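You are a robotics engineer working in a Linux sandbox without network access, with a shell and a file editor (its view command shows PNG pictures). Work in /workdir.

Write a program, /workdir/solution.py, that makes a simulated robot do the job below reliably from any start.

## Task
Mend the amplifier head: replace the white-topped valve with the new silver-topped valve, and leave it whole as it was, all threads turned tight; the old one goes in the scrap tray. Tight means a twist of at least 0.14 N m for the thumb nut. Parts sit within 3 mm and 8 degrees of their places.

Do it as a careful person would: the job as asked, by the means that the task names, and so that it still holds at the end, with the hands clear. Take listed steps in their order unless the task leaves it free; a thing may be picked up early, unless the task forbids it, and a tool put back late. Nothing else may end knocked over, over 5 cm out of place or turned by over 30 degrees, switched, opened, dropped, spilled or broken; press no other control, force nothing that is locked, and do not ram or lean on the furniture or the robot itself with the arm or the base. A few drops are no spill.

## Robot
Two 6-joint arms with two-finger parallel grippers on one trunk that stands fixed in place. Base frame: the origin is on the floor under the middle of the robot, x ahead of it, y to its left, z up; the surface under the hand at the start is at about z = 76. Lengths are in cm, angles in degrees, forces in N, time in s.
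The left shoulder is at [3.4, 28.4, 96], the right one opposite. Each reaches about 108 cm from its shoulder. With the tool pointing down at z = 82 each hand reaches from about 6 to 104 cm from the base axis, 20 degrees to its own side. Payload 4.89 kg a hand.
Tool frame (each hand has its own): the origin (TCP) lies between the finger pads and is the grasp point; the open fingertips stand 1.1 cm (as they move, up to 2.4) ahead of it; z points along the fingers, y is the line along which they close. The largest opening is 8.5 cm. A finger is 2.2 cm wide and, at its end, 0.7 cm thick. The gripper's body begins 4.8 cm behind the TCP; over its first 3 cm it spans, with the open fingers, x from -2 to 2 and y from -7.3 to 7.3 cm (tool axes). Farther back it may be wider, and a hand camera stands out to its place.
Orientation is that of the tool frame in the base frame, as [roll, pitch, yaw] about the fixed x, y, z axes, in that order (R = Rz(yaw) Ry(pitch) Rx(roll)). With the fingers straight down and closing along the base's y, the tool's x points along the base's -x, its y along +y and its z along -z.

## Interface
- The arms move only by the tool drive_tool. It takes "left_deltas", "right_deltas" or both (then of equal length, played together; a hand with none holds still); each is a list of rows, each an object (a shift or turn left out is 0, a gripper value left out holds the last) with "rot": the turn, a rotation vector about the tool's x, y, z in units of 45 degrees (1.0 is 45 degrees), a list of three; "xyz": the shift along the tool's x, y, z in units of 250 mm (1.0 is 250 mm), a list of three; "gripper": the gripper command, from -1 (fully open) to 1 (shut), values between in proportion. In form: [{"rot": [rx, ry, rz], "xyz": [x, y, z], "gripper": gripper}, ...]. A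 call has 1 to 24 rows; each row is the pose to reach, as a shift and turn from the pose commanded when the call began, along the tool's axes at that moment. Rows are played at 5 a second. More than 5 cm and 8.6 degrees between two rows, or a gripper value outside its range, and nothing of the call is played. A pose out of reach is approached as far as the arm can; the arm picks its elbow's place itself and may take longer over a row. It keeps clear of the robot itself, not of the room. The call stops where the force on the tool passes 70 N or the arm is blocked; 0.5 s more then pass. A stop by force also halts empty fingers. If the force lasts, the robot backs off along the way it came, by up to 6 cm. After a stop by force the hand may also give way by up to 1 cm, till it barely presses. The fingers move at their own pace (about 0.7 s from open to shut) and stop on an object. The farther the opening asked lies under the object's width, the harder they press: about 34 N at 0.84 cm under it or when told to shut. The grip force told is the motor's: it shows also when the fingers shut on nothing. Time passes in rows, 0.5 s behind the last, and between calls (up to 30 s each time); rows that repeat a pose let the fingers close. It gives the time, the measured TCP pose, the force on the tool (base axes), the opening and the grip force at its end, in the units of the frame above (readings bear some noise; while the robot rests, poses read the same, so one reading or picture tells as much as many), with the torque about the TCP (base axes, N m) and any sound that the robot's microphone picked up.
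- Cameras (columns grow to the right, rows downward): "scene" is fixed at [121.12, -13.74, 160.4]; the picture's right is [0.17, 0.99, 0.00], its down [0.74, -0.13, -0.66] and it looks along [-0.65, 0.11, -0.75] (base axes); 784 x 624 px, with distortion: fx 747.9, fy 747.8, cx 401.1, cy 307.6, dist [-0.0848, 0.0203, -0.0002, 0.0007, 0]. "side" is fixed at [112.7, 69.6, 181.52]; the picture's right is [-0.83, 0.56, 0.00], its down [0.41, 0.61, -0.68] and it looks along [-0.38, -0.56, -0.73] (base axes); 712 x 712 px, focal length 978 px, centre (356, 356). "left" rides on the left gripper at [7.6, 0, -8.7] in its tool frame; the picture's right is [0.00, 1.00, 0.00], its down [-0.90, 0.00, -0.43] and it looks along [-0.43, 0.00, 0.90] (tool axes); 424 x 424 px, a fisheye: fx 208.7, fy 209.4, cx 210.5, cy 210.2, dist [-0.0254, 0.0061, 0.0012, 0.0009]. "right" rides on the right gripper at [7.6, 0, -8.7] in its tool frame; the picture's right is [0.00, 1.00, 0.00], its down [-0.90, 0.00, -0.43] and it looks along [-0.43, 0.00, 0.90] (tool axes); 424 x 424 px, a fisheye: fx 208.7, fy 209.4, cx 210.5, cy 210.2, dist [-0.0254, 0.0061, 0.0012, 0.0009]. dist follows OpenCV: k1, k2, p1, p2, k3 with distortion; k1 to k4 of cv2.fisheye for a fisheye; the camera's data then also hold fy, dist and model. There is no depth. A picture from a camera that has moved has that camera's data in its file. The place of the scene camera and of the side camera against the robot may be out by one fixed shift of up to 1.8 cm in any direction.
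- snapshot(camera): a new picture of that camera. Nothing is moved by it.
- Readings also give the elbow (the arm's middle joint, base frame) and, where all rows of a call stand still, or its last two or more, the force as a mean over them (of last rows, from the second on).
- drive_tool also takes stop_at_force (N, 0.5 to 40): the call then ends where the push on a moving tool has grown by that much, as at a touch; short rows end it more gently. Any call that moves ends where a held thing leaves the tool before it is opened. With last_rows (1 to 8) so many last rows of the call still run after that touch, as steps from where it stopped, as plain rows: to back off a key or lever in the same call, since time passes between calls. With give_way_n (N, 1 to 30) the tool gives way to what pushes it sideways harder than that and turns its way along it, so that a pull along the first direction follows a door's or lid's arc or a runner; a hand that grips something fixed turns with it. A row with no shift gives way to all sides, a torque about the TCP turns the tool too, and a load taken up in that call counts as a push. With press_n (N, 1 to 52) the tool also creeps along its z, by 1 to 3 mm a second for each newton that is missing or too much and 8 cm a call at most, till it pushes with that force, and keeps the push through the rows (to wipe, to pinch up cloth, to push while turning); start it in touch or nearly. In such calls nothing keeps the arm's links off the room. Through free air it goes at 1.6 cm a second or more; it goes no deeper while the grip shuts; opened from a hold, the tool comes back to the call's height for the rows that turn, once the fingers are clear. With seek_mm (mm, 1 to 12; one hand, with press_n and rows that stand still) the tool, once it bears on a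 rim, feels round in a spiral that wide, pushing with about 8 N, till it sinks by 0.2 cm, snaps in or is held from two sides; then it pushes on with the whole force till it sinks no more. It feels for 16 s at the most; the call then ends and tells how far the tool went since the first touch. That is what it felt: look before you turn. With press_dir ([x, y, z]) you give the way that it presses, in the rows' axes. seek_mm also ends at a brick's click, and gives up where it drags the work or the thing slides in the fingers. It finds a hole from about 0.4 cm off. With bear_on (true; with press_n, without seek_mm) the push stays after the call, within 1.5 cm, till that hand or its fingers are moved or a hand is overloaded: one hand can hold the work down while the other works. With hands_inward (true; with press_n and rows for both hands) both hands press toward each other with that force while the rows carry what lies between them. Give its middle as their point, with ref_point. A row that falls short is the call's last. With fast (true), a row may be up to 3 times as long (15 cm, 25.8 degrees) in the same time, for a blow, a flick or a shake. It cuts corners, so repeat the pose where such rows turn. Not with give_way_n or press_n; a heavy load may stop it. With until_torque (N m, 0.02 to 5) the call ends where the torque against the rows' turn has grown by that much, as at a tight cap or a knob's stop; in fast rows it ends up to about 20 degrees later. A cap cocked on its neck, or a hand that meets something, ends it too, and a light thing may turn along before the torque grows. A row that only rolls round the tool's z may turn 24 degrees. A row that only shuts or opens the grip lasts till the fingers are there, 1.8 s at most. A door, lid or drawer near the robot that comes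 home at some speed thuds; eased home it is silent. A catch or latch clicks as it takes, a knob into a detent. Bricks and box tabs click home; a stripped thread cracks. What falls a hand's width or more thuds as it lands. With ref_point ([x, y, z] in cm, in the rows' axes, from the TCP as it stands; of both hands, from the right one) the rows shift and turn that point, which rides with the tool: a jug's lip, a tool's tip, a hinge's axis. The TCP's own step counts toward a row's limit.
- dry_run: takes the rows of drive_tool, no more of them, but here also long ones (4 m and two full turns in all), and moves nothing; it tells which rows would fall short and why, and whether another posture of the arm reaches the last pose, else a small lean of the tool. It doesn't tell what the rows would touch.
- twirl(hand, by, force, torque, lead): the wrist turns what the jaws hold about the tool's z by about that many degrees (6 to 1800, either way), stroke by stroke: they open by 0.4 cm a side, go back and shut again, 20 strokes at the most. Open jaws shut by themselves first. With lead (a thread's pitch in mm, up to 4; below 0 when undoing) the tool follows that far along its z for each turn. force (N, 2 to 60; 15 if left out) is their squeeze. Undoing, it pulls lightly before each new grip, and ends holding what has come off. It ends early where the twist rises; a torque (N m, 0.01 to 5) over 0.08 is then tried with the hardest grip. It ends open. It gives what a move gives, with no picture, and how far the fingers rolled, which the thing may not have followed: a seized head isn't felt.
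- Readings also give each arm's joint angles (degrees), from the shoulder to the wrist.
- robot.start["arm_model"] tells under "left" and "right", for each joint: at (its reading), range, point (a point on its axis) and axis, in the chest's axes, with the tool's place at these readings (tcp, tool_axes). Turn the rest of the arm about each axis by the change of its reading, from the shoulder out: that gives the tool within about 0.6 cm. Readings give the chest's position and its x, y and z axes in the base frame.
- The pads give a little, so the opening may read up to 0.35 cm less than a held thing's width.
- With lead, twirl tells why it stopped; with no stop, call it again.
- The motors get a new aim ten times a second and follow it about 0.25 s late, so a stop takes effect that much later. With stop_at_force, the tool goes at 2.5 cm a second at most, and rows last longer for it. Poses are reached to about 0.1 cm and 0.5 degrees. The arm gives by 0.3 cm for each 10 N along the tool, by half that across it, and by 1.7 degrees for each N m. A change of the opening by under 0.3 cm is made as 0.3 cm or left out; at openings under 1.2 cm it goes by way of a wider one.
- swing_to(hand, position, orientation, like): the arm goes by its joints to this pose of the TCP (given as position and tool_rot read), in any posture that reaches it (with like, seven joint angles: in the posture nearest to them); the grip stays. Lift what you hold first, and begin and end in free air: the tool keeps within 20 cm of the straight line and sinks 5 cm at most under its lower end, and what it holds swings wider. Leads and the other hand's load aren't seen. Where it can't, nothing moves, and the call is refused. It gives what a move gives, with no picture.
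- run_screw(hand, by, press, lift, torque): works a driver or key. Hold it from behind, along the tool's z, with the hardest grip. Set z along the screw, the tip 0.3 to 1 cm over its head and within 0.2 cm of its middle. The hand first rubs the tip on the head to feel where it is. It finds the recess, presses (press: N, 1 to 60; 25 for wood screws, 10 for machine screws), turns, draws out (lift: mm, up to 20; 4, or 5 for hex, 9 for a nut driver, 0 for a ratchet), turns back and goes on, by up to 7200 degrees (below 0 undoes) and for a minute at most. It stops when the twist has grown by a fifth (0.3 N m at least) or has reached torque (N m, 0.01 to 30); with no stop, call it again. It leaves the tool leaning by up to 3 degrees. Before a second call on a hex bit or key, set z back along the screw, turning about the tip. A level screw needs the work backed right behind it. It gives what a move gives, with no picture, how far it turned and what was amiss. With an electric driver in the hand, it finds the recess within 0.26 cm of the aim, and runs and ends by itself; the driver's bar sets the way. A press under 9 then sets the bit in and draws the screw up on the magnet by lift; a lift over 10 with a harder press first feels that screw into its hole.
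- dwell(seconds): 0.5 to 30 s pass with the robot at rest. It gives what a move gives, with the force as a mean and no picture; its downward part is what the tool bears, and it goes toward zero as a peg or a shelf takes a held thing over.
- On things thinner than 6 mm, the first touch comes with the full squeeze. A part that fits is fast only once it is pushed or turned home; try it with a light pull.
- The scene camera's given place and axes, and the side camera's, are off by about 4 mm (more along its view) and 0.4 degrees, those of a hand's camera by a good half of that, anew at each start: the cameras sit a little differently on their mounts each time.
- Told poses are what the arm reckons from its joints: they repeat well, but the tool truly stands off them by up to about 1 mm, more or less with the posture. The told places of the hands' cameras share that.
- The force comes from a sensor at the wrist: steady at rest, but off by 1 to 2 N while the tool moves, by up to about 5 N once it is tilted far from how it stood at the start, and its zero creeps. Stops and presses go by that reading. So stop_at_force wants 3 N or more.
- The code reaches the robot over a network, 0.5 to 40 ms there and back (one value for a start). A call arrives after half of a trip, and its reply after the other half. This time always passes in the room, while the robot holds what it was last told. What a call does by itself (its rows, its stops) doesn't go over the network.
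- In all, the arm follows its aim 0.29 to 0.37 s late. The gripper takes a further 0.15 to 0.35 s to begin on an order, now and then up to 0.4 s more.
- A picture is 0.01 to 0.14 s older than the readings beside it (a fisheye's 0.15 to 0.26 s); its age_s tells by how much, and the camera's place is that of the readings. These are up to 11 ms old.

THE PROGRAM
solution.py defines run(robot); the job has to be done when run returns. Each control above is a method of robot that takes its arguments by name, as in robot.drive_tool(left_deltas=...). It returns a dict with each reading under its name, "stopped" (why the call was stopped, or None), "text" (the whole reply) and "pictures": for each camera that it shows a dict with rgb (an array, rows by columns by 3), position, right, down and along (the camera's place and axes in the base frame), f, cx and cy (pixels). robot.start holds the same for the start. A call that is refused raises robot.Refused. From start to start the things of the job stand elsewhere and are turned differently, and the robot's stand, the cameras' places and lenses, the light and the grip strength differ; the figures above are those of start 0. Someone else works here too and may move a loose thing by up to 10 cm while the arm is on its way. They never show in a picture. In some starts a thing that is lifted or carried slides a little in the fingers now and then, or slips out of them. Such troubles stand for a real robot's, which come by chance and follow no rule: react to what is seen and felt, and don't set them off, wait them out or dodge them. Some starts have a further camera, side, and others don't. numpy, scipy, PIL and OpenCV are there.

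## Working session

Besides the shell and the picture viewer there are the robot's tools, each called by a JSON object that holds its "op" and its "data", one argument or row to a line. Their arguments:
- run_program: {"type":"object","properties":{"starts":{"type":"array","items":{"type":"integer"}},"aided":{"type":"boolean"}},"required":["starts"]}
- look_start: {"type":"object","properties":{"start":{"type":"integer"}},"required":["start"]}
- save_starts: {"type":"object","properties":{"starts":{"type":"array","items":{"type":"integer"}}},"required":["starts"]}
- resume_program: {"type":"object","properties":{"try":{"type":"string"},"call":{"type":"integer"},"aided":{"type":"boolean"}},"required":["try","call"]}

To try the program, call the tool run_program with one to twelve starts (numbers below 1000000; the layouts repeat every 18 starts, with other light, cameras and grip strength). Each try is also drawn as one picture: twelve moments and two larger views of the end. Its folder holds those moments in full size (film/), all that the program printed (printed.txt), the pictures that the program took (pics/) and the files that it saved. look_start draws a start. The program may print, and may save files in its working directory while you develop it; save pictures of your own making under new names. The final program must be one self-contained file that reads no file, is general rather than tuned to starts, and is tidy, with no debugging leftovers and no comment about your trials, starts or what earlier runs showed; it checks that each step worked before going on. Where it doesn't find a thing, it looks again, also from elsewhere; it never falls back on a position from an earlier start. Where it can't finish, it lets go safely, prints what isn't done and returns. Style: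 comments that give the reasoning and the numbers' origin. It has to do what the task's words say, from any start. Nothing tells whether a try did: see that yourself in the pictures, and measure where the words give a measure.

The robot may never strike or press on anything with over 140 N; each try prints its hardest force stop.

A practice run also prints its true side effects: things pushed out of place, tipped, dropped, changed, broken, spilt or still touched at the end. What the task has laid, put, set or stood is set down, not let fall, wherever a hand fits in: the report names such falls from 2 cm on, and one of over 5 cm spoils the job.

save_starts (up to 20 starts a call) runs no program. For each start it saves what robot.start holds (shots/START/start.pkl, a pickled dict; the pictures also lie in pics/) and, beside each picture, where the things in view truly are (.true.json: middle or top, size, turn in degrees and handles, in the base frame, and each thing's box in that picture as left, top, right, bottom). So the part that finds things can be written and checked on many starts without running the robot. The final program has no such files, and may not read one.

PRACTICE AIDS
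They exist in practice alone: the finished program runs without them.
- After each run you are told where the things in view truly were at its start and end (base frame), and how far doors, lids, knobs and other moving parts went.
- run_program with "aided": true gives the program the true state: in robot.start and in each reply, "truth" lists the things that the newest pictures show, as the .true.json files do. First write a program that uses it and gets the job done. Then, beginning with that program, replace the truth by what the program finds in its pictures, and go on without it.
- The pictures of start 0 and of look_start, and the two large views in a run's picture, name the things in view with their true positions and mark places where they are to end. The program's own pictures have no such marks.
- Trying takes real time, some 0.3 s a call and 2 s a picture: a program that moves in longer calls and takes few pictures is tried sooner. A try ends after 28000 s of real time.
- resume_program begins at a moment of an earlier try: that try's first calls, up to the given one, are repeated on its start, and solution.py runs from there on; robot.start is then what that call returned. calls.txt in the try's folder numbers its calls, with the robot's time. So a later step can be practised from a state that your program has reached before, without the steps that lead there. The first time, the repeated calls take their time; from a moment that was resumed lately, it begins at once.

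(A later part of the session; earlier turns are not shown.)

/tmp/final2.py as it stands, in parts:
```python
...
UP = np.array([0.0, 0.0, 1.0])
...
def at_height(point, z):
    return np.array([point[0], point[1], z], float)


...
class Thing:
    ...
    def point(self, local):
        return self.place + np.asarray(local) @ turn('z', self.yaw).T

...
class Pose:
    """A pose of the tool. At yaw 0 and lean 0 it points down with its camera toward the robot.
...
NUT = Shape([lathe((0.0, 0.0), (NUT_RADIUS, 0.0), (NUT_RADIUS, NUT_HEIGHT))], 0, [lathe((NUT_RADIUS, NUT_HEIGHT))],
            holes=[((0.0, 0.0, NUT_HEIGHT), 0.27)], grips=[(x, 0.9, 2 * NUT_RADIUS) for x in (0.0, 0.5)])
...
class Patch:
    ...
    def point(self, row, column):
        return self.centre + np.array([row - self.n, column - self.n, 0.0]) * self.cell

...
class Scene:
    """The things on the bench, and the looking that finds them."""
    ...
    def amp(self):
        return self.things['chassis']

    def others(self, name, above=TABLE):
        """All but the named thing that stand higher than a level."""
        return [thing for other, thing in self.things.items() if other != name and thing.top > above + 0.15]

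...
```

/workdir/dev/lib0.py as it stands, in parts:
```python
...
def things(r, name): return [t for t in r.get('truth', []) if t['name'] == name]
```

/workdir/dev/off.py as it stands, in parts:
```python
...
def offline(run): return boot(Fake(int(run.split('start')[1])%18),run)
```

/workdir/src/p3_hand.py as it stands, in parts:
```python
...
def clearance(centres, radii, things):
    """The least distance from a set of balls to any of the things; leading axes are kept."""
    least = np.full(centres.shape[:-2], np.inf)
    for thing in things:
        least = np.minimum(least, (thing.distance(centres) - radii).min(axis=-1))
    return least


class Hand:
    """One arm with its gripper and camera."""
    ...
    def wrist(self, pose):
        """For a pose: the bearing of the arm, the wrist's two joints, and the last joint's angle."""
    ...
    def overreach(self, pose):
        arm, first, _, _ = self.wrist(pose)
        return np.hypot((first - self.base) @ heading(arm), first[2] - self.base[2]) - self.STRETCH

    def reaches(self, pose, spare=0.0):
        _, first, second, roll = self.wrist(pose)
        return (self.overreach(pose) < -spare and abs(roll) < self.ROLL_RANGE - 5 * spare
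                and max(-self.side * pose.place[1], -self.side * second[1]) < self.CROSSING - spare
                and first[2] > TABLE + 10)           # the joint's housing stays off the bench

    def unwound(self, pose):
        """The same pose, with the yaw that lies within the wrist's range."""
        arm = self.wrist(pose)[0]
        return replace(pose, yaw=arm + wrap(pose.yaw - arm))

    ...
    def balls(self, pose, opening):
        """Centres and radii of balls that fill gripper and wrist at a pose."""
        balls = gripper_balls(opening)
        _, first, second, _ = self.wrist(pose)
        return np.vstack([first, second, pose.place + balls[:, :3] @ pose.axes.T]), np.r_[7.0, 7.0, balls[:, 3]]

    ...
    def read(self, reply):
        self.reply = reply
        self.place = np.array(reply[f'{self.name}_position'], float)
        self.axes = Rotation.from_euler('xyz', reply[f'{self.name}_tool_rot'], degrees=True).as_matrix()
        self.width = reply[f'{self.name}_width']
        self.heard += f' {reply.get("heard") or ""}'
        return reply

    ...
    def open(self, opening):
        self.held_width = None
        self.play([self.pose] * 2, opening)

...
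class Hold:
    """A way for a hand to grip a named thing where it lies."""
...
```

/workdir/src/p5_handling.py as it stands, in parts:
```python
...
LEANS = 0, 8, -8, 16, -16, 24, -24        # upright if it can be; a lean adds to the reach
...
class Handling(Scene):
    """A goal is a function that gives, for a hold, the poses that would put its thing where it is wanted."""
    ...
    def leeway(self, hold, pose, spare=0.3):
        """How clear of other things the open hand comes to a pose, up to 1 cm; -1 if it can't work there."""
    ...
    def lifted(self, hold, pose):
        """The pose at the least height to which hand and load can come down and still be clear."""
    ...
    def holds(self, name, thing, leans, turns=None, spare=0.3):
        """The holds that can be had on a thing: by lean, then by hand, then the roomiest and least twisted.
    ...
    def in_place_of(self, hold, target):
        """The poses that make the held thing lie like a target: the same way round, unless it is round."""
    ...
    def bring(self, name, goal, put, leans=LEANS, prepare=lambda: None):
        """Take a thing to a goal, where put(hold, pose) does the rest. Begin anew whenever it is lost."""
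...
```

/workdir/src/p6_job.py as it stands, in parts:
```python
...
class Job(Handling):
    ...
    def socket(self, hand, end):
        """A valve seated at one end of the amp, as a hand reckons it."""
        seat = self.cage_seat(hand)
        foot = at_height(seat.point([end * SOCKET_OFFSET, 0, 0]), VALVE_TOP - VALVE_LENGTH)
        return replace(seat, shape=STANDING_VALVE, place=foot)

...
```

{"op": "run_program", "data": {
  "starts": [155,167,149,168,169,170,171,172,173,174,175,176]
}}

```text
start 155: the program ran to its end; ended at 1081 s after 424 calls; force stops 0; side effects: none; picture: runs/071_start155/film.png
truly, at the start (base frame, cm): valve cage middle [83.5, -5.0, 85.0], turned -90.0 degrees; silver-topped valve middle [83.5, -2.8, 84.2], turned -90.0 degrees; silver-topped valve middle [75.3, 17.6, 77.5], turned -165.0 degrees; thumb nut middle [83.5, 0.4, 89.5], turned -90.0 degrees; thumb nut middle [83.5, -10.4, 89.5], turned -90.0 degrees; white-topped valve middle [83.5, -7.2, 84.2], turned -90.0 degrees; scrap top [88.7, -31.6, 76.4], turned -81.0 degrees
truly, at the end (base frame, cm): valve cage middle [83.5, -5.0, 85.0], turned -90.0 degrees; silver-topped valve middle [83.5, -2.8, 84.2], turned -90.0 degrees; silver-topped valve middle [83.5, -7.2, 84.2], turned -18.0 degrees; thumb nut middle [83.5, 0.4, 89.5], turned -68.0 degrees; thumb nut middle [83.5, -10.4, 89.5], turned 157.0 degrees; white-topped valve middle [88.5, -32.2, 78.0], turned -158.0 degrees; scrap top [88.7, -31.6, 76.4], turned -81.0 degrees
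truly, parts that move: polisher switch turns from -24 (shut) to 24 (open) degrees: -24 at the start, -24 to -24 on the way, -24 at the end
Done: the new valve is home, the old one is in the tray, and both nuts are tight.

start 167: the program ran to its end; ended at 1074 s after 432 calls; force stops 0; side effects: none; picture: runs/071_start167/film.png
truly, at the start (base frame, cm): valve cage middle [73.5, 0.0, 85.0], turned -90.0 degrees; silver-topped valve middle [73.5, 2.2, 84.2], turned -90.0 degrees; silver-topped valve middle [74.0, 32.5, 77.5], turned -36.0 degrees; thumb nut middle [73.5, 5.4, 89.5], turned -90.0 degrees; thumb nut middle [73.5, -5.4, 89.5], turned -90.0 degrees; white-topped valve middle [73.5, -2.2, 84.2], turned -90.0 degrees; scrap top [66.3, -24.6, 76.4], turned -115.0 degrees; scrap tray middle [66.3, -24.6, 77.4], turned -115.0 degrees; valve holder middle [74.0, 23.5, 77.0], turned -90.0 degrees; amp head middle [72.8, 0.0, 83.1], turned -90.0 degrees
truly, at the end (base frame, cm): valve cage middle [73.5, -0.1, 85.0], turned -90.0 degrees; silver-topped valve middle [73.5, 2.2, 84.2], turned -90.0 degrees; silver-topped valve middle [73.5, -2.2, 84.2], turned -37.0 degrees; thumb nut middle [73.5, 5.4, 89.5], turned -64.0 degrees; thumb nut middle [73.5, -5.4, 89.5], turned -119.0 degrees; white-topped valve middle [65.7, -25.1, 78.0], turned 165.0 degrees; scrap top [66.3, -24.6, 76.4], turned -115.0 degrees; scrap tray middle [66.3, -24.6, 77.4], turned -115.0 degrees
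Done: the new valve is home, the old one is in the tray, and both nuts are tight.

start 149: the program ran to its end; ended at 1027 s after 413 calls; force stops 0; side effects: none; picture: runs/071_start149/film.png
truly, at the start (base frame, cm): valve cage middle [73.5, 0.0, 85.0], turned -90.0 degrees; silver-topped valve middle [73.5, 2.2, 84.2], turned -90.0 degrees; silver-topped valve middle [74.0, 32.5, 77.5], turned -36.0 degrees; thumb nut middle [73.5, 5.4, 89.5], turned -90.0 degrees; thumb nut middle [73.5, -5.4, 89.5], turned -90.0 degrees; white-topped valve middle [73.5, -2.2, 84.2], turned -90.0 degrees; scrap top [66.3, -24.6, 76.4], turned -115.0 degrees; scrap tray middle [66.3, -24.6, 77.4], turned -115.0 degrees; amp head middle [72.8, 0.0, 83.1], turned -90.0 degrees
truly, at the end (base frame, cm): valve cage middle [73.5, 0.0, 85.0], turned -90.0 degrees; silver-topped valve middle [73.5, 2.2, 84.2], turned -90.0 degrees; silver-topped valve middle [73.5, -2.2, 84.2], turned -35.0 degrees; thumb nut middle [73.5, 5.4, 89.5], turned -71.0 degrees; thumb nut middle [73.5, -5.4, 89.5], turned -173.0 degrees; white-topped valve middle [65.8, -24.7, 78.0], turned 159.0 degrees; scrap top [66.3, -24.6, 76.4], turned -115.0 degrees; scrap tray middle [66.3, -24.6, 77.4], turned -115.0 degrees
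Done: the new valve is home, the old one is in the tray, and both nuts are tight.

start 168: the program ran to its end; ended at 1036 s after 425 calls; force stops 0; side effects: none; picture: runs/071_start168/film.png
truly, at the start (base frame, cm): valve cage middle [63.5, 0.0, 85.0], turned -90.0 degrees; silver-topped valve middle [63.5, 2.2, 84.2], turned -90.0 degrees; silver-topped valve middle [70.0, 29.0, 77.6], turned -145.0 degrees; thumb nut middle [63.5, 5.4, 89.5], turned -90.0 degrees; thumb nut middle [63.5, -5.4, 89.5], turned -90.0 degrees; white-topped valve middle [63.5, -2.2, 84.2], turned -90.0 degrees; scrap top [55.8, -26.4, 76.4], turned -74.0 degrees; valve holder middle [64.0, 23.5, 77.0], turned -90.0 degrees; scrap tray middle [55.8, -26.4, 77.4], turned -74.0 degrees; amp head middle [62.8, 0.0, 83.1], turned -90.0 degrees
truly, at the end (base frame, cm): valve cage middle [63.6, 0.0, 85.0], turned -90.0 degrees; silver-topped valve middle [63.5, 2.2, 84.2], turned -90.0 degrees; silver-topped valve middle [63.5, -2.2, 84.2], turned -124.0 degrees; thumb nut middle [63.5, 5.4, 89.5], turned -48.0 degrees; thumb nut middle [63.5, -5.4, 89.5], turned -95.0 degrees; white-topped valve middle [56.2, -26.8, 78.0], turned -149.0 degrees; scrap top [55.8, -26.4, 76.4], turned -74.0 degrees; scrap tray middle [55.8, -26.4, 77.4], turned -74.0 degrees; valve holder middle [64.0, 23.5, 77.0], turned -90.0 degrees
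Done: the new valve is home, the old one is in the tray, and both nuts are tight.

start 169: the program ran to its end; ended at 1107 s after 404 calls; force stops 0; side effects: none; picture: runs/071_start169/film.png
truly, at the start (base frame, cm): valve cage middle [63.5, 0.0, 85.0], turned -90.0 degrees; silver-topped valve middle [63.5, 2.2, 84.2], turned -90.0 degrees; silver-topped valve middle [53.4, 23.0, 77.5], turned 172.0 degrees; thumb nut middle [63.5, 5.4, 89.5], turned -90.0 degrees; thumb nut middle [63.5, -5.4, 89.5], turned -90.0 degrees; white-topped valve middle [63.5, -2.2, 84.2], turned -90.0 degrees; scrap top [69.6, -28.9, 76.4], turned -87.0 degrees; valve holder middle [59.8, 26.5, 77.0], turned -95.0 degrees; amp head middle [62.8, 0.0, 83.1], turned -90.0 degrees; scrap tray middle [69.6, -28.9, 77.4], turned -87.0 degrees
truly, at the end (base frame, cm): valve cage middle [63.5, 0.0, 85.0], turned -90.0 degrees; silver-topped valve middle [63.5, 2.2, 84.2], turned -90.0 degrees; silver-topped valve middle [63.5, -2.2, 84.2], turned 169.0 degrees; thumb nut middle [63.5, 5.4, 89.5], turned -63.0 degrees; thumb nut middle [63.5, -5.4, 89.5], turned -177.0 degrees; white-topped valve middle [69.6, -29.5, 78.0], turned -28.0 degrees; scrap top [69.6, -28.9, 76.4], turned -87.0 degrees; valve holder middle [59.8, 26.5, 77.0], turned -95.0 degrees; scrap tray middle [69.6, -28.9, 77.4], turned -87.0 degrees
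Done: the new valve is home, the old one is in the tray, and both nuts are tight.

start 170: the program ran to its end; ended at 1100 s after 422 calls; force stops 0; side effects: none; picture: runs/071_start170/film.png
truly, at the start (base frame, cm): valve cage middle [78.5, -5.0, 85.0], turned -90.0 degrees; silver-topped valve middle [78.5, -2.8, 84.2], turned -90.0 degrees; silver-topped valve middle [70.6, 14.4, 77.6], turned 157.0 degrees; thumb nut middle [78.5, 0.4, 89.5], turned -90.0 degrees; thumb nut middle [78.5, -10.4, 89.5], turned -90.0 degrees; white-topped valve middle [78.5, -7.2, 84.2], turned -90.0 degrees; scrap top [77.0, -31.3, 76.4], turned -71.0 degrees; valve holder middle [79.0, 18.5, 77.0], turned -90.0 degrees; amp head middle [77.8, -5.0, 83.1], turned -90.0 degrees
truly, at the end (base frame, cm): valve cage middle [78.4, -5.0, 85.0], turned -90.0 degrees; silver-topped valve middle [78.5, -2.8, 84.2], turned -90.0 degrees; silver-topped valve middle [78.5, -7.2, 84.2], turned -40.0 degrees; thumb nut middle [78.5, 0.4, 89.5], turned -140.0 degrees; thumb nut middle [78.5, -10.4, 89.5], turned -128.0 degrees; white-topped valve middle [76.7, -32.0, 78.0], turned -157.0 degrees; scrap top [77.0, -31.3, 76.4], turned -71.0 degrees
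Done: the new valve is home, the old one is in the tray, and both nuts are tight.

start 171: the program ran to its end; ended at 1221 s after 471 calls; force stops 0; side effects: none; picture: runs/071_start171/film.png
truly, at the start (base frame, cm): valve cage middle [78.5, -5.0, 85.0], turned -90.0 degrees; silver-topped valve middle [78.5, -2.8, 84.2], turned -90.0 degrees; silver-topped valve middle [84.1, 20.7, 77.6], turned -179.0 degrees; thumb nut middle [78.5, 0.4, 89.5], turned -90.0 degrees; thumb nut middle [78.5, -10.4, 89.5], turned -90.0 degrees; white-topped valve middle [78.5, -7.2, 84.2], turned -90.0 degrees; scrap top [82.9, -27.8, 76.4], turned -88.0 degrees; valve holder middle [76.7, 15.4, 77.0], turned -110.0 degrees
truly, at the end (base frame, cm): valve cage middle [78.5, -5.1, 85.0], turned -90.0 degrees; silver-topped valve middle [78.5, -2.8, 84.2], turned -90.0 degrees; silver-topped valve middle [78.5, -7.2, 84.2], turned -36.0 degrees; thumb nut middle [78.5, 0.4, 89.5], turned -67.0 degrees; thumb nut middle [78.5, -10.4, 89.5], turned -118.0 degrees; white-topped valve middle [82.2, -28.3, 78.0], turned -173.0 degrees; scrap top [82.9, -27.8, 76.4], turned -88.0 degrees
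Done: the new valve is home, the old one is in the tray, and both nuts are tight.

start 172: the program ran to its end; ended at 478 s after 205 calls; force stops 0; side effects: none; picture: runs/071_start172/film.png
truly, at the start (base frame, cm): valve cage middle [78.5, 5.0, 85.0], turned -90.0 degrees; silver-topped valve middle [78.5, 7.2, 84.2], turned -90.0 degrees; silver-topped valve middle [80.9, 25.4, 77.5], turned -171.0 degrees; thumb nut middle [78.5, 10.4, 89.5], turned -90.0 degrees; thumb nut middle [78.5, -0.4, 89.5], turned -90.0 degrees; white-topped valve middle [78.5, 2.8, 84.2], turned -90.0 degrees; scrap top [75.5, -22.1, 76.4], turned -87.0 degrees; scrap tray middle [75.5, -22.1, 77.4], turned -87.0 degrees
truly, at the end (base frame, cm): valve cage middle [78.5, 5.0, 85.0], turned -90.0 degrees; silver-topped valve middle [78.5, 7.2, 84.2], turned -90.0 degrees; silver-topped valve middle [80.9, 25.4, 77.5], turned -171.0 degrees; thumb nut middle [79.8, 15.2, 86.7], turned -67.0 degrees; thumb nut middle [87.4, 0.7, 76.5], turned -29.0 degrees; white-topped valve middle [78.5, 2.8, 84.2], turned -90.0 degrees; scrap top [75.5, -22.1, 76.4], turned -87.0 degrees
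Stopped because the right nut lies where the fingers do not fit. Not done: undo the right nut; take the cage off; put the old valve in the scrap tray; push the new valve home; put the cage on; tighten the left nut; tighten the right nut.

start 173: the program ran to its end; ended at 1065 s after 429 calls; force stops 0; side effects: none; picture: runs/071_start173/film.png
truly, at the start (base frame, cm): valve cage middle [83.5, -5.0, 85.0], turned -90.0 degrees; silver-topped valve middle [83.5, -2.8, 84.2], turned -90.0 degrees; silver-topped valve middle [75.3, 17.6, 77.5], turned -165.0 degrees; thumb nut middle [83.5, 0.4, 89.5], turned -90.0 degrees; thumb nut middle [83.5, -10.4, 89.5], turned -90.0 degrees; white-topped valve middle [83.5, -7.2, 84.2], turned -90.0 degrees; scrap top [88.7, -31.6, 76.4], turned -81.0 degrees; scrap tray middle [88.7, -31.6, 77.4], turned -81.0 degrees
truly, at the end (base frame, cm): valve cage middle [83.5, -5.1, 85.0], turned -90.0 degrees; silver-topped valve middle [83.5, -2.8, 84.2], turned -90.0 degrees; silver-topped valve middle [83.5, -7.2, 84.2], turned -165.0 degrees; thumb nut middle [83.5, 0.4, 89.5], turned -95.0 degrees; thumb nut middle [83.5, -10.4, 89.5], turned -113.0 degrees; white-topped valve middle [88.6, -32.7, 78.0], turned -99.0 degrees; scrap top [88.7, -31.6, 76.4], turned -81.0 degrees
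truly, parts that move: amp volume knob turns from 0 (shut) to 300 (open) degrees: 0 at the start, 0 to 0 on the way, 0 at the end; polisher switch turns from -24 (shut) to 24 (open) degrees: -24 at the start, -24 to -24 on the way, -24 at the end
Done: the new valve is home, the old one is in the tray, and both nuts are tight.

start 174: the program ran to its end; ended at 1026 s after 418 calls; force stops 0; side effects: none; picture: runs/071_start174/film.png
truly, at the start (base frame, cm): valve cage middle [68.5, 10.0, 85.0], turned -90.0 degrees; silver-topped valve middle [68.5, 12.2, 84.2], turned -90.0 degrees; silver-topped valve middle [70.5, 42.0, 77.6], turned 136.0 degrees; thumb nut middle [68.5, 15.4, 89.5], turned -90.0 degrees; thumb nut middle [68.5, 4.6, 89.5], turned -90.0 degrees; white-topped valve middle [68.5, 7.8, 84.2], turned -90.0 degrees; scrap top [62.7, -17.8, 76.4], turned -62.0 degrees; scrap tray middle [62.7, -17.8, 77.4], turned -62.0 degrees; amp head middle [67.8, 10.0, 83.1], turned -90.0 degrees; valve holder middle [69.0, 33.5, 77.0], turned -90.0 degrees; cross screwdriver middle [85.0, -16.0, 77.5], turned -82.0 degrees
truly, at the end (base frame, cm): valve cage middle [68.5, 9.9, 85.0], turned -90.0 degrees; silver-topped valve middle [68.5, 12.2, 84.2], turned -90.0 degrees; silver-topped valve middle [68.5, 7.8, 84.2], turned -165.0 degrees; thumb nut middle [68.5, 15.4, 89.5], turned -5.0 degrees; thumb nut middle [68.5, 4.6, 89.5], turned -51.0 degrees; white-topped valve middle [63.8, -17.7, 77.9], turned 24.0 degrees; scrap top [62.7, -17.8, 76.4], turned -62.0 degrees; valve holder middle [69.0, 33.5, 77.0], turned -90.0 degrees
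Done: the new valve is home, the old one is in the tray, and both nuts are tight.

start 175: the program ran to its end; ended at 1089 s after 428 calls; force stops 0; side effects: none; picture: runs/071_start175/film.png
truly, at the start (base frame, cm): valve cage middle [68.5, 5.0, 85.0], turned -90.0 degrees; silver-topped valve middle [68.5, 7.2, 84.2], turned -90.0 degrees; silver-topped valve middle [64.1, 37.6, 77.6], turned 127.0 degrees; thumb nut middle [68.5, 10.4, 89.5], turned -90.0 degrees; thumb nut middle [68.5, -0.4, 89.5], turned -90.0 degrees; white-topped valve middle [68.5, 2.8, 84.2], turned -90.0 degrees; scrap top [64.7, -19.4, 76.4], turned -60.0 degrees; valve holder middle [68.5, 28.4, 77.0], turned -85.0 degrees; amp head middle [67.8, 5.0, 83.1], turned -90.0 degrees; scrap tray middle [64.7, -19.4, 77.4], turned -60.0 degrees
truly, at the end (base frame, cm): valve cage middle [68.5, 5.0, 85.0], turned -89.0 degrees; silver-topped valve middle [68.5, 7.2, 84.2], turned -90.0 degrees; silver-topped valve middle [68.5, 2.8, 84.2], turned 113.0 degrees; thumb nut middle [68.5, 10.4, 89.5], turned -66.0 degrees; thumb nut middle [68.5, -0.4, 89.5], turned 175.0 degrees; white-topped valve middle [64.8, -20.0, 78.0], turned -142.0 degrees; scrap top [64.7, -19.4, 76.4], turned -60.0 degrees; valve holder middle [68.5, 28.4, 77.0], turned -85.0 degrees
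Done: the new valve is home, the old one is in the tray, and both nuts are tight.

start 176: the program ran to its end; ended at 1109 s after 454 calls; force stops 0; side effects: none; picture: runs/071_start176/film.png
truly, at the start (base frame, cm): valve cage middle [83.5, 0.0, 85.0], turned -90.0 degrees; silver-topped valve middle [83.5, 2.2, 84.2], turned -90.0 degrees; silver-topped valve middle [85.0, 30.1, 77.6], turned 66.0 degrees; thumb nut middle [83.5, 5.4, 89.5], turned -90.0 degrees; thumb nut middle [83.5, -5.4, 89.5], turned -90.0 degrees; white-topped valve middle [83.5, -2.2, 84.2], turned -90.0 degrees; scrap top [79.6, -27.9, 76.4], turned -80.0 degrees
truly, at the end (base frame, cm): valve cage middle [83.5, -0.1, 85.0], turned -90.0 degrees; silver-topped valve middle [83.5, 2.2, 84.2], turned -90.0 degrees; silver-topped valve middle [83.5, -2.2, 84.2], turned -44.0 degrees; thumb nut middle [83.5, 5.4, 89.5], turned -139.0 degrees; thumb nut middle [83.5, -5.4, 89.5], turned -123.0 degrees; white-topped valve middle [78.9, -28.4, 78.0], turned 165.0 degrees; scrap top [79.6, -27.9, 76.4], turned -80.0 degrees
truly, parts that move: amp volume knob turns from 0 (shut) to 300 (open) degrees: 0 at the start, 0 to 0 on the way, 0 at the end
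Done: the new valve is home, the old one is in the tray, and both nuts are tight.
```

```bash
cd /workdir && sed -n '/twirl\|fingers rolled/,$p' runs/071_start172/log.txt | awk -F'[ *!+]' '1' | tail -75 | cut -c1-250
```

```text
 166 [365] r 14x [78.59 -0.47 91.72] 171 0 err [-0.02  0.06 -0.02] o=None w=2.03 gf=4.4 f=[0.4, 3.7, 0.5] m=-0.03 until_torque=0.08  
 167 [366] r 2x [78.59 -0.47 91.72] 171 0 err [-0.01 -0.04 -0.01] o=3.2 w=3.19 gf=0.1 f=[-0.1, 0.4, -0.2] m=0.01   
 168 [367] r 1x [78.59 -0.47 91.72] 171 0 err [-0.01 -0.04 -0.02] o=None w=3.19 gf=0.1 f=[0.1, 0.5, -0.2] m=0.0   
 169 [371] r 14x [78.59 -0.47 91.72] -129 0 err [-0.03 -0.03 -0.02] o=None w=3.19 gf=0.1 f=[0.6, 0.9, 0.0] m=0.0   
 170 [372] r 2x [78.59 -0.47 91.72] -129 0 err [-0.1   0.01 -0.02] o=1.9000000000000001 w=2.15 gf=8.0 f=[-2.3, 2.2, 0.2] m=0.01   
 171 [376] r 14x [78.59 -0.47 91.8 ] 171 0 err [-0.01  0.06 -0.01] o=None w=2.12 gf=6.3 f=[0.0, 4.1, -0.4] m=-0.01 until_torque=0.08  
 172 [378] r 2x [78.59 -0.47 91.8 ] 171 0 err [ 0.01 -0.05 -0.01] o=3.2 w=3.19 gf=0.1 f=[0.0, 0.9, -0.3] m=0.0   
 173 [379] r 1x [78.59 -0.47 91.8 ] 171 0 err [ 0.01 -0.05 -0.01] o=None w=3.19 gf=0.0 f=[0.0, 1.2, -0.3] m=0.02   
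 174 [382] r 14x [78.59 -0.47 91.8 ] -129 0 err [ 0.   -0.06 -0.  ] o=None w=3.19 gf=0.1 f=[-0.1, 0.9, 0.2] m=0.0   
 175 [384] r 2x [78.59 -0.47 91.8 ] -129 0 err [-0.1   0.04  0.01] o=1.9000000000000001 w=2.2 gf=10.0 f=[-2.5, 2.4, -0.1] m=0.0   
 176 [387] r 14x [78.59 -0.47 91.89] 171 0 err [0.1  0.04 0.  ] o=None w=2.03 gf=4.5 f=[3.5, 3.2, -0.2] m=-0.02 until_torque=0.08  
 177 [389] r 2x [78.59 -0.47 91.89] 171 0 err [ 0.    0.03 -0.03] o=3.2 w=3.19 gf=0.1 f=[0.4, 0.7, -0.3] m=0.0   
 178 [389] r 1x [78.59 -0.47 91.89] 171 0 err [ 0.    0.03 -0.04] o=None w=3.19 gf=0.1 f=[0.3, 0.8, -0.3] m=0.0   
 179 [393] r 14x [78.59 -0.47 91.89] -129 0 err [ 0.04 -0.02 -0.04] o=None w=3.19 gf=0.1 f=[0.5, 1.3, 0.0] m=0.0   
 180 [394] r 2x [78.59 -0.47 91.89] -129 0 err [-0.06  0.07 -0.03] o=1.9000000000000001 w=2.15 gf=8.3 f=[-2.5, 2.7, 0.4] m=0.0   
 181 [399] r 14x [78.59 -0.47 91.97] 171 0 err [-0.05  0.07 -0.06] o=None w=2.15 gf=8.0 f=[-2.7, 2.8, 0.1] m=-0.01 until_torque=0.08  
!182 [430] r [78.53 -0.4  92.46] o=None w=2.15 gf=39.2 f=[0.2, 1.0, -0.7] m=-0.02 by=-900 fingers rolled=-360.00 strokes=3 it has come off its thread and is still held
 183 [431] r 2x [78.53 -0.4  92.46] 170 -1 err [ 0.    0.01 -0.01] o=0.0 w=2.15 gf=38.7 f=[0.1, 0.6, -0.8] m=-0.02   
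*184 [431] carry right nut right [78.53 -0.4  92.46] -> [79.83 -5.17 87.7 ] 90.12 0.00 lowest max 91.64 13
 185 [432] r 4x [78.53 -0.4  93.96] 170 -1 err [ 0.01  0.03 -0.01] o=None w=2.15 gf=38.7 f=[0.0, 0.7, -1.0] m=-0.03   
 186 [433] r 1x [78.53 -0.4  94.2 ] 170 -1 err [0.02 0.02 0.05] o=None w=2.15 gf=38.9 f=[0.4, 1.3, -0.9] m=-0.01   
!187 [436] r 12x [79.83 -5.17 89.19] 90 0 err [-0.33  1.31  3.63] o=None w=0.0 gf=31.2 f=[-0.1, 1.1, -0.5] m=0.01  stopped in row 9 (right hand)=the held thing left the tool; the commanded pose is now the measured one stopped in row 9 (right hand): t
*187 [436] LOST right [79.5  -3.86 92.82] 0.00
*187 [436] again right nut
 188 [437] r 4x [79.5  -3.86 92.82] 112 -0 err [-0.01 -0.01  0.01] o=None w=0.0 gf=30.9 f=[0.2, 1.1, -0.3] m=0.01   
 189 [439] r 2x [79.5  -3.86 92.82] 112 -0 err [-0.01 -0.01  0.01] o=3.75 w=3.8 gf=0.0 f=[0.2, 1.1, -0.3] m=0.01   
 190 [440] r 5x [79.5  -3.86 94.82] 112 -0 err [-0.01 -0.01  0.02] o=None w=3.8 gf=0.0 f=[0.2, 0.7, -0.3] m=-0.02   
 191 [441] r 2x [79.5  -3.87 97.82] 112 -0 err [-0.01 -0.   -0.03] o=None w=3.8 gf=0.0 f=[0.6, 1.0, -0.3] m=0.0   
 192 [444] r 10x [ 78.    -3.86 102.  ] 168 0 err [ 0.02 -0.01 -0.01] o=8.5 w=8.53 gf=0.0 f=[0.2, 0.7, -0.5] m=-0.02   
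 193 [445] r 2x [ 78.    -3.86 102.  ] 168 0 err [ 0.03 -0.01  0.  ] o=None w=8.53 gf=0.0 f=[0.1, 1.0, -0.2] m=-0.02   
 194 [445] snap right
*194 [445] find right nut ((NUT [87.46  0.69 76.  ] 0.00 0.92) (NUT_ON_RIM [87.48  0.98 76.  ] 77.21 0.81) (NUT_ON_RIM [101.4  -11.51  76.  ] 3.59 0.64))
 195 [452] r 24x [ 49.2  -43.35 109.68] 7 0 err [-0.04  0.03  0.01] o=8.5 w=8.53 gf=0.0 f=[0.5, 1.0, -0.1] m=0.0   
 196 [453] r 2x [ 48. -45. 110.] 0 0 err [-0.03 -0.01 -0.02] o=8.5 w=8.53 gf=0.1 f=[0.8, 1.3, -0.4] m=0.01   
 197 [458] l 20x [84.61  2.65 95.2 ] 132 0 err [-0.19 -0.19 -0.24] o=8.5 w=8.53 gf=0.2 f=[-0.2, 1.0, -0.3] m=0.04   
 198 [459] l 2x [84.61  2.65 95.2 ] 132 0 err [-0.2  -0.18 -0.13] o=None w=8.53 gf=0.1 f=[-0.2, 0.5, 0.0] m=0.03   
 199 [459] snap left
 200 [465] l 24x [84.08  1.65 95.2 ] -32 0 err [-0.17 -0.18 -0.11] o=8.5 w=8.53 gf=0.0 f=[0.2, 0.4, 0.1] m=0.02   
 201 [468] l 16x [83.75  1.03 95.2 ] -135 0 err [-0.18 -0.16 -0.18] o=8.5 w=8.53 gf=0.0 f=[0.1, 0.4, 0.2] m=0.02   
 202 [470] l 2x [83.75  1.03 95.2 ] -135 0 err [-0.17 -0.16 -0.17] o=None w=8.53 gf=0.1 f=[0.0, 0.5, 0.3] m=0.02   
 203 [470] snap left
*203 [470]   false nut? [87.39  0.67 76.  ] 0.66 (0.00 0.01 0.11 0.14 0.00 0.00)
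*203 [470]   false nut? [87.48  1.07 76.  ] 0.61 (0.00 0.00 0.11 0.14 0.00 0.00)
*203 [470] confirm ((NUT [87.39  0.67 76.  ] 0.00 0.66) (NUT_ON_RIM [87.48  1.07 76.  ] 71.81 0.61))
*203 [470] t('it has slipped out of the fingers')
<run_path>.Lost: it has slipped out of the fingers

During handling of the above exception, another exception occurred:

Traceback (most recent call last):
  File "solution.py", line 1698, in run
    steps[0][1]()
    ~~~~~~~~~~~^^
  File "solution.py", line 1675, in <lambda>
    ('undo the right nut', lambda: self.nut_off(self.right)),
                                   ~~~~~~~~~~~~^^^^^^^^^^^^
  File "solution.py", line 1461, in nut_off
    self.take_nut_off(hand)
    ~~~~~~~~~~~~~~~~~^^^^^^
  File "solution.py", line 1482, in take_nut_off
    self.bring(name, goal, self.set_down, [0])
    ~~~~~~~~~~^^^^^^^^^^^^^^^^^^^^^^^^^^^^^^^^
  File "solution.py", line 1298, in bring
    self.rearrange(name, goal, leans)
    ~~~~~~~~~~~~~~^^^^^^^^^^^^^^^^^^^
  File "solution.py", line 1322, in rearrange
    return self.slide_holder_from(name) or self.lift_cage_from(name) or self.nudge(name)
                                                                        ~~~~~~~~~~^^^^^^
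  File "solution.py", line 1370, in nudge
    raise Trouble(f'the {name} lies where the fingers do not fit')
<run_path>.Trouble: the right nut lies where the fingers do not fit

 204 [473] r 2x [ 48. -45. 110.] 0 0 err [-0.02  0.03 -0.01] o=8.5 w=8.53 gf=0.0 f=[0.7, 0.8, -0.2] m=0.01   
 205 [478] l 21x [ 48.  45. 110.] 0 0 err [-0.21 -0.21 -0.07] o=8.5 w=8.53 gf=0.0 f=[-0.3, 0.4, -0.4] m=0.01   
*205 [478] END real 392.13
```

```bash
cd /workdir && for d in runs/071_*; do echo "== $d"; grep -E "seek_mm|valve (touch|seek|pushed)|LOST|thud|Lost|Again" $d/log.txt | sed -E 's/gf=[0-9.]+ //; s/o=None //; s/the (left|right) tool went since the first touch/went/' | cut -c1-200; done
```

```text
== runs/071_start149
*269 [593] valve touch [ 0.05 -0.04  1.06]
!271 [598] l 4x [73.64 -2.36 88.47] 90 0 err [-0.16  0.17 -0.84] w=2.83 f=[0.0, 0.0, 1.0] m=0.0 press_n=10 seek_mm=5 went=(-0.14 0.19 -0.87) stopped in row 4 (left hand)=it sank and bears again, or is
*271 [598] valve seek [-0.09  0.12  0.22]
*272 [601] valve pushed [-0.07  0.17  0.07] snap
== runs/071_start155
*269 [602] valve touch [-0.03  0.02  0.09]
*269 [602] valve seek [-0.03  0.02  0.09]
*270 [604] valve pushed [-0.02  0.1  -0.03] snap
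== runs/071_start167
*272 [596] valve touch [ 0.04 -0.02  1.02]
!274 [601] l 4x [73.63 -2.12 88.42] 90 0 err [-0.12  0.08 -0.86] w=2.85 f=[-0.2, -0.1, 1.0] m=0.01 press_n=10 seek_mm=5 went=(-0.13 0.08 -0.86) stopped in row 4 (left hand)=it sank and bears again, or
*274 [601] valve seek [-0.04  0.08  0.15]
*275 [604] valve pushed [-0.05  0.12  0.01] snap
!337 [733] l 4x [73.56  5.54 92.69] -90 0 err [-0.04 -0.12 -0.6 ] w=2.16 f=[-0.5, -0.7, 0.7] m=0.0 press_n=6 seek_mm=4 went=(-0.07 -0.12 -0.59) stopped in row 4 (left hand)=it sank and bears again, or
== runs/071_start168
*269 [584] valve touch [0.06 0.02 0.7 ]
*269 [584] valve seek [0.06 0.02 0.7 ]
*270 [586] valve pushed [-0.01  0.14  0.02] snap
== runs/071_start169
*268 [595] valve touch [ 0.02 -0.01 -0.  ]
*268 [595] valve seek [ 0.02 -0.01 -0.  ]
*269 [598] valve pushed [ 0.01 -0.03 -0.11] snap
== runs/071_start170
*270 [592] valve touch [0.04 0.05 1.  ]
!272 [597] l 4x [78.6  -7.28 88.4 ] 90 -0 err [-0.07  0.27 -0.85] w=2.81 f=[-0.4, 0.1, 0.9] m=0.01 press_n=10 seek_mm=5 went=(-0.08 0.26 -0.86) stopped in row 4 (left hand)=it sank and bears again, or
*272 [597] valve seek [-0.04  0.28  0.14]
*273 [599] valve pushed [-0.06  0.31 -0.01] snap
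!293 [636] l 4x [78.59 -4.89 90.  ] 90 8 err [ 0.   -0.06 -1.23] w=5.54 f=[-1.5, -0.3, 1.0] m=0.1 press_n=10 seek_mm=5 went=(-0.01 -0.08 -1.21) stopped in row 4 (left hand)=it sank and bears again, or
!337 [737] l 4x [78.65  0.31 92.63] -90 0 err [-0.14 -0.13 -0.58] w=2.05 f=[1.0, 0.4, 1.4] m=-0.02 press_n=6 seek_mm=4 went=(-0.18 -0.11 -0.59) stopped in row 4 (left hand)=it sank and bears again, or
== runs/071_start171
*187 [447] LOST left [78.47 -4.96 99.35] 0.00
*314 [731] valve touch [ 0.04 -0.    0.92]
!316 [736] l 4x [78.59 -7.15 88.33] 90 0 err [-0.13  0.18 -0.87] w=2.81 f=[-0.8, -0.1, 2.9] m=-0.03 press_n=10 seek_mm=5 went=(-0.14 0.17 -0.85) stopped in row 4 (left hand)=it sank and bears again, o
*316 [736] valve seek [-0.1   0.2   0.05]
*317 [739] valve pushed [-0.08  0.21 -0.07] snap
== runs/071_start172
*107 [240] LOST left [78.5  10.39 94.2 ] 0.00
*187 [436] LOST right [79.5  -3.86 92.82] 0.00
<run_path>.Lost: it has slipped out of the fingers
== runs/071_start173
*270 [597] valve touch [ 0.05 -0.07  0.42]
*270 [597] valve seek [ 0.05 -0.07  0.42]
*271 [600] valve pushed [ 0.11 -0.12  0.3 ] pop                          snap
!334 [734] l 4x [83.6   0.82 92.72] 90 -0 err [-0.08  0.14 -0.59] w=2.04 f=[0.3, 1.1, 1.7] m=-0.03 press_n=6 seek_mm=4 went=(-0.09 0.13 -0.58) stopped in row 4 (left hand)=it sank and bears again, or 
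== runs/071_start174
*272 [592] valve touch [0.07 0.06 0.48]
*272 [592] valve seek [0.07 0.06 0.48]
*273 [595] valve pushed [0.12 0.08 0.36] snap
!293 [633] l 4x [68.44  9.9  89.95] -90 -0 err [ 0.01  0.14 -1.49] w=5.56 f=[-0.4, 1.3, 1.2] m=0.01 press_n=10 seek_mm=5 went=(0.01 0.15 -1.46) stopped in row 4 (left hand)=it sank and bears again, or
!376 [872] r 4x [68.64  4.66 92.66] 90 0 err [-0.12  0.14 -0.56] w=2.04 f=[-0.3, -0.1, 0.8] m=0.01 press_n=6 seek_mm=4 went=(-0.11 0.12 -0.59) stopped in row 4 (right hand)=it sank and bears again, or
== runs/071_start175
*270 [593] valve touch [-0.03  0.04  0.19]
*270 [593] valve seek [-0.03  0.04  0.19]
*271 [595] valve pushed [-0.01  0.08  0.04] snap
!291 [635] l 4x [68.57  5.18 90.  ] -90 -0 err [-0.08 -0.15 -1.19] w=5.56 f=[1.0, -0.9, 1.1] m=0.0 press_n=10 seek_mm=5 went=(-0.07 -0.15 -1.20) stopped in row 4 (left hand)=it sank and bears again, o
== runs/071_start176
*308 [667] valve touch [0.05 0.01 1.07]
!310 [673] l 4x [83.6  -2.08 88.47] 90 8 err [-0.11  0.17 -0.87] w=2.75 f=[0.0, -0.3, 1.7] m=0.02 press_n=10 seek_mm=5 went=(-0.11 0.17 -0.86) stopped in row 4 (left hand)=it sank and bears again, or 
*310 [673] valve seek [-0.07  0.2   0.2 ]
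*311 [675] valve pushed [-0.1   0.21  0.04] snap
```

View /workdir/runs/071_start172/film.png

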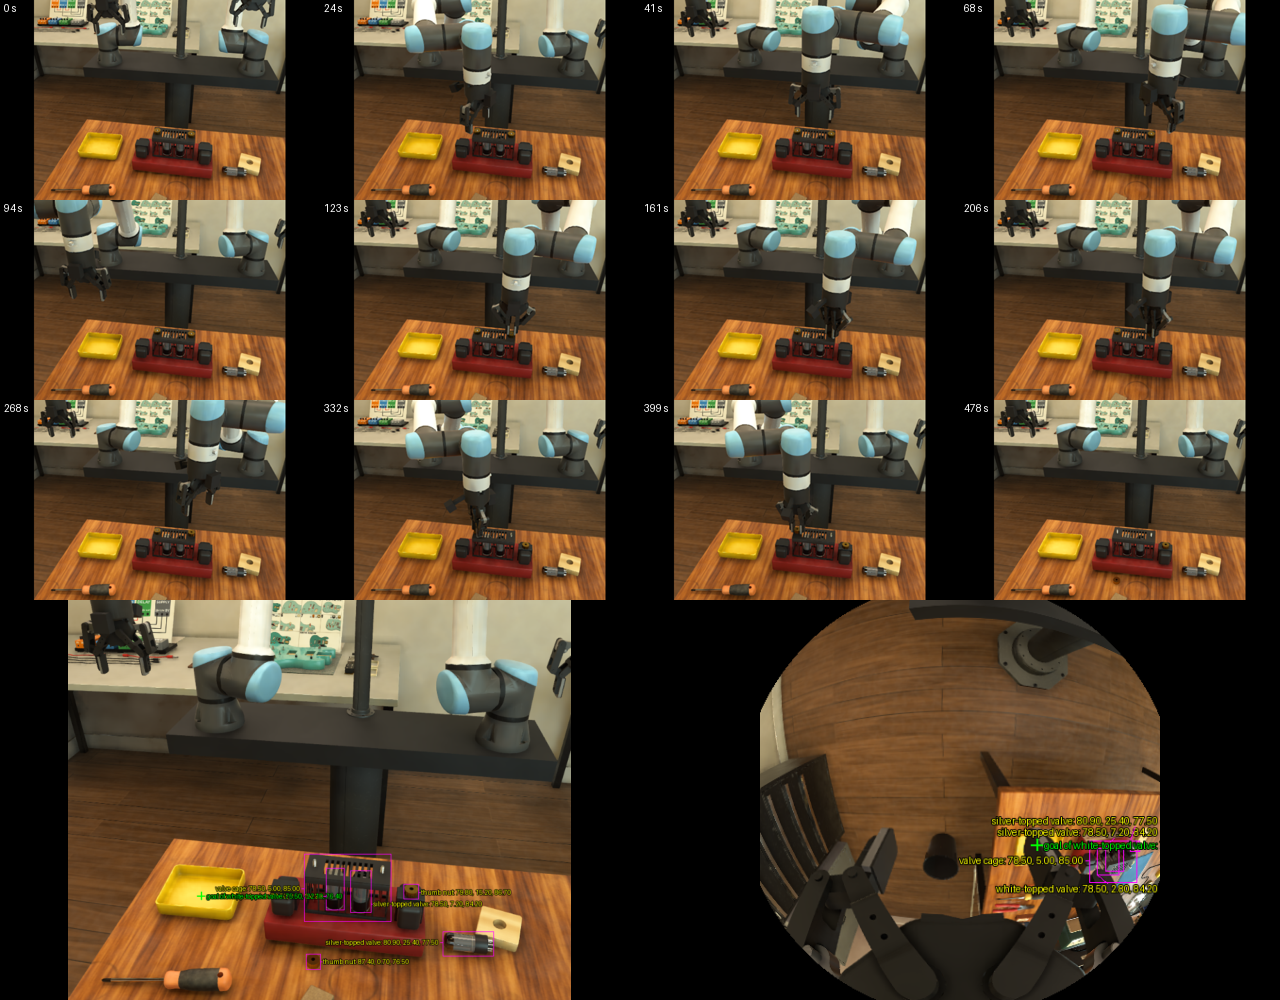

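```bash
cd /workdir && ls /tmp/*.py | head -60; ls runs/071_start172; cat dev/off.py; cat dev/y4.py; grep -l "state.pkl" /tmp/*.py dev/*.py
```

```text
/tmp/a.py
/tmp/b.py
/tmp/e.py
/tmp/extra.py
/tmp/final1.py
/tmp/final2.py
/tmp/p.py
/tmp/t.py
/tmp/t2.py
/tmp/t3.py
/tmp/w.py
/tmp/x.py
/tmp/y.py
/tmp/z.py
calls.txt
film
film.png
log.txt
map.png
pics
printed.txt
solution.py
state.pkl
import sys,pickle,os
os.chdir('/tmp')
src=''.join(open(f'/workdir/src/{f}').read() for f in sorted(os.listdir('/workdir/src')) if f.startswith('p'))+open('/workdir/src/dbg.py').read()+open('/workdir/dev/pre.py').read()
exec(src)
class Fake:
    Refused=RuntimeError
    def __init__(s,n): s.start=pickle.load(open(f'/workdir/shots/{n}/start.pkl','rb'))
    drive_tool=snapshot=twirl=dwell=dry_run=None
def offline(run): return boot(Fake(int(run.split('start')[1])%18),run)
exec(open('/workdir/dev/off.py').read())
job = offline('060_start117')
print({k: (t.place.round(1), round(t.yaw)) for k, t in job.things.items()})
job.things['new valve'] = Thing(LYING_VALVE, np.array([84.0, 20.9, 76.]), 235.0)
nut = job.things['left nut'] = Thing(NUT, np.array([87.61, 4.61, 76.]), 0.0)
for leans in ([0], LEANS):
    print(leans, [(h.hand.name, round(h.pose.yaw), h.pose.lean) for h in job.holds('left nut', nut, leans)])
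for hand in job.hands:
    for yaw in range(-180, 180, 45):
        pose = hand.unwound(Pose(nut.place + UP * 2.55, yaw))
        hold = Hold(hand, 'left nut', nut, pose, 2.2)
        print(hand.name, yaw, round(hand.overreach(pose), 1), round(hand.wrist(pose)[3]), round(job.leeway(hold, pose), 2), hand.reaches(pose, .3), round(float(clearance(*hand.balls(pose, hold.opening), job.others('left nut'))), 2))
/tmp/extra.py
/tmp/x.py
dev/maps.py
dev/pre.py
```

```bash
cd /workdir && cat dev/pre.py; cat > dev/z1.py <<'E'
exec(open('/workdir/dev/off.py').read())
job = offline('071_start172')
print({k: (t.place.round(1), round(t.yaw)) for k, t in job.things.items()})
print([h.base for h in job.hands])
nut = job.things['right nut'] = Thing(NUT, np.array([87.39, 0.67, 76.]), 0.0)
for leans in ([0], LEANS):
    print(leans, [(h.hand.name, round(h.pose.yaw), h.pose.lean) for h in job.holds('right nut', nut, leans, range(0,360,15))])
for hand in job.hands:
    for yaw in range(-180, 180, 30):
        pose = hand.unwound(Pose(nut.place + UP * 2.55, yaw))
        hold = Hold(hand, 'right nut', nut, pose, 2.2)
        print(hand.name, yaw, 'over', round(hand.overreach(pose), 1), 'roll', round(hand.wrist(pose)[3]), 'lee', round(job.leeway(hold, pose), 2), hand.reaches(pose, .3), 'lift', job.lifted(hold,pose).place[2].round(1), round(hand.overreach(job.lifted(hold,pose)),1), round(float(clearance(*hand.balls(pose, hold.opening), job.others('right nut'))), 2))
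E
python3 dev/z1.py
```

```text
def boot(robot, run):
    dbg_start(robot)
    if 'arm_model' not in robot.start: robot.start['arm_model']=pickle.load(open('/workdir/shots/0/start.pkl','rb'))['arm_model']
    robot.start.setdefault('chest position',[0,0,96])
    job=Job(robot)
    st=pickle.load(open(f'/workdir/runs/{run}/state.pkl','rb'))
    job.bare=st['bare']
    for k,(s,p,y) in st['things'].items():
        job.things[k]=Thing(TRANSFORMERS[k.split()[0]] if "transformer" in k else globals()[s],p,y,seated=k=="cage")
    for h,(m,s) in zip(job.hands,st['hands']): h.mount,h.studs=m,s
    rel=(job.bench.points-job.amp.place)@heading(job.amp.yaw+90)
    job.bare&=rel<19
    job.beyond_edge=[replace(job.amp, shape=Shape([block(140.0, 50.0, 0.0, 0.0, y=19.5 + 25.0)]))]
    log=open(f'/workdir/runs/{run}/log.txt').read()
    import re
    nf=[float(x) for x in re.findall(r'nut felt (\S+)',log)]
    job.nut_height=dict(zip((job.left,job.right),nf))
    m=re.search(r'cage felt \((\S+) (\S+)\)',log)
    if m: job.cage_height={job.right:float(m.group(1)),job.left:float(m.group(2))}
    m=re.search(r'white -1=(\S+) 1=(\S+)',log)
    if m: job.socket_end=-1 if float(m.group(1))>float(m.group(2)) else 1
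    return job
def go(job, steps):
    try:
        for s in steps: dbg('STEP'); s()
        print('done')
    except Exception as e: dbg_fail(); print('FAIL',repr(e))
    job.stand_back(); dbg_end(job)
def show(robot, tag, names=('thumb',), cam='scene'):
    robot.snapshot(camera=cam)
    print(tag,[(t['name'][:7],np.array(t['centre']),t['yaw'],t['tilt']) for t in _D['truth'] if 'centre' in t and t['name'].startswith(names)])
{'chassis': (array([78.5,  5. , 76. ]), 90), 'cage': (array([78.5,  5. , 81. ]), 90), 'right transformer': (array([79.8, -5.2, 81. ]), 90), 'right stud': (array([78.6, -0.5, 81. ]), 90), 'right nut': (array([78.6, -0.5, 89. ]), 0), 'left transformer': (array([79.8, 15.1, 81. ]), 90), 'left stud': (array([78.4, 10.4, 81. ]), 90), 'left nut': (array([78.4, 10.4, 89. ]), 0), 'holder': (array([76.3, 31.1, 76. ]), 75), 'tray': (array([ 75.6, -22.2,  76. ]), 93)}
[array([  6.01, -42.01,  96.  ]), array([ 6.01, 41.99, 96.  ])]
[0] []
(0, 8, -8, 16, -16, 24, -24) []
right -180 over 0.5 roll 161 lee -1.0 False lift 82.7 0.9 1.57
right -150 over 0.5 roll -169 lee -1.0 False lift 82.7 0.9 0.21
right -120 over 0.5 roll -139 lee -1.0 False lift 85.2 1.3 -0.9
right -90 over 0.5 roll -109 lee -1.0 False lift 85.2 1.3 -1.23
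right -60 over 0.5 roll -79 lee -1.0 False lift 84.7 1.2 -0.95
right -30 over 0.5 roll -49 lee -1.0 False lift 84.2 1.2 -2.5
right 0 over 0.5 roll -19 lee -1.0 False lift 84.7 1.2 -2.5
right 30 over 0.5 roll 11 lee -1.0 False lift 83.7 1.1 -1.09
right 60 over 0.5 roll 41 lee -1.0 False lift 85.2 1.3 -0.9
right 90 over 0.5 roll 71 lee -1.0 False lift 85.2 1.3 -1.23
right 120 over 0.5 roll 101 lee -1.0 False lift 84.7 1.2 -0.95
right 150 over 0.5 roll 131 lee -1.0 False lift 82.7 0.9 -0.08
left -180 over -0.1 roll -162 lee -1.0 False lift 82.7 0.3 1.57
left -150 over -0.1 roll -132 lee -1.0 False lift 82.7 0.3 0.21
left -120 over -0.1 roll -102 lee -1.0 False lift 85.2 0.7 -0.9
left -90 over -0.1 roll -72 lee -1.0 False lift 85.2 0.7 -1.23
left -60 over -0.1 roll -42 lee -1.0 False lift 84.7 0.6 -0.95
left -30 over -0.1 roll -12 lee -1.0 False lift 84.2 0.5 -2.5
left 0 over -0.1 roll 18 lee -1.0 False lift 84.7 0.6 -2.5
left 30 over -0.1 roll 48 lee -1.0 False lift 83.7 0.5 -1.09
left 60 over -0.1 roll 78 lee -1.0 False lift 85.2 0.7 -0.9
left 90 over -0.1 roll 108 lee -1.0 False lift 85.2 0.7 -1.23
left 120 over -0.1 roll 138 lee -1.0 False lift 84.7 0.6 -0.95
left 150 over -0.1 roll 168 lee -1.0 False lift 82.7 0.3 -0.08
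```

```bash
cd /workdir && nproc; cat > dev/z2.py <<'E'
import sys
from multiprocessing import Pool
exec(open('/workdir/dev/off.py').read())
class Ok(Exception): pass
Hand.can_carry = lambda s, a, b: True
Scene.use = lambda s, h: h
def _take(s, hold): raise Ok('g')
def _travel(s, *a, **k): raise Ok('n')
Handling.take = _take; Hand.travel = _travel
run, mode = sys.argv[1], sys.argv[2]
shape = globals()[sys.argv[3]] if len(sys.argv) > 3 else NUT
job = offline(run)
job.things.pop('left nut'); job.things.pop('right nut')
if 'off' in mode:
    job.things.pop('cage')
    job.things['old valve'], job.things['kept valve'] = (job.socket(job.right, end) for end in (-1, 1))
base = dict(job.things)
tr = job.things['right transformer']
shelf = Thing(NUT, at_height(tr.place, tr.top), job.amp.yaw)
def one(xy):
    job.things = dict(base); job.misses = 0
    place = job.amp.point([xy[0], -xy[1], 0])
    job.things['right nut'] = Thing(shape, place, 30.0 if shape is not NUT else 0.0)
    try: job.bring('right nut', lambda hold: job.in_place_of(hold, shelf), None, [0])
    except Ok as e: return str(e)
    except Trouble: return '.'
ys = range(-18, 19, 3); xs = [6.7, 7.5, 8.5, 10, 12, 15, 18, 22, 26]
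with Pool(4) as p: res = p.map(one, [(y, x) for x in xs for y in ys], chunksize=1)
print(run, mode, job.amp.place)
for i, x in enumerate(xs): print(f'{x:5}', ' '.join(res[i * len(ys):(i + 1) * len(ys)]))
E
ls runs/071_start173/state.pkl; time (python3 dev/z2.py 071_start172 on; python3 dev/z2.py 071_start173 on)
```

```text
2
runs/071_start173/state.pkl
071_start172 on [78.51  4.98 76.  ]
  6.7 g g g . . . . . . . g g g
  7.5 g g g g g g . g g g g g g
  8.5 g g g g g g g g g g g g g
   10 g g g g g g g g g g g g g
   12 g g g g g g g g g g g g g
   15 g g g g g g g g g g g g g
   18 g g g n . n g g g g g g g
   22 n . . . . . . . . n g g g
   26 . . . . . . . . . . . . .
Still running in the background as job /tmp/bash_jobs.1000/5607a506d7bc (pid 12821).
```

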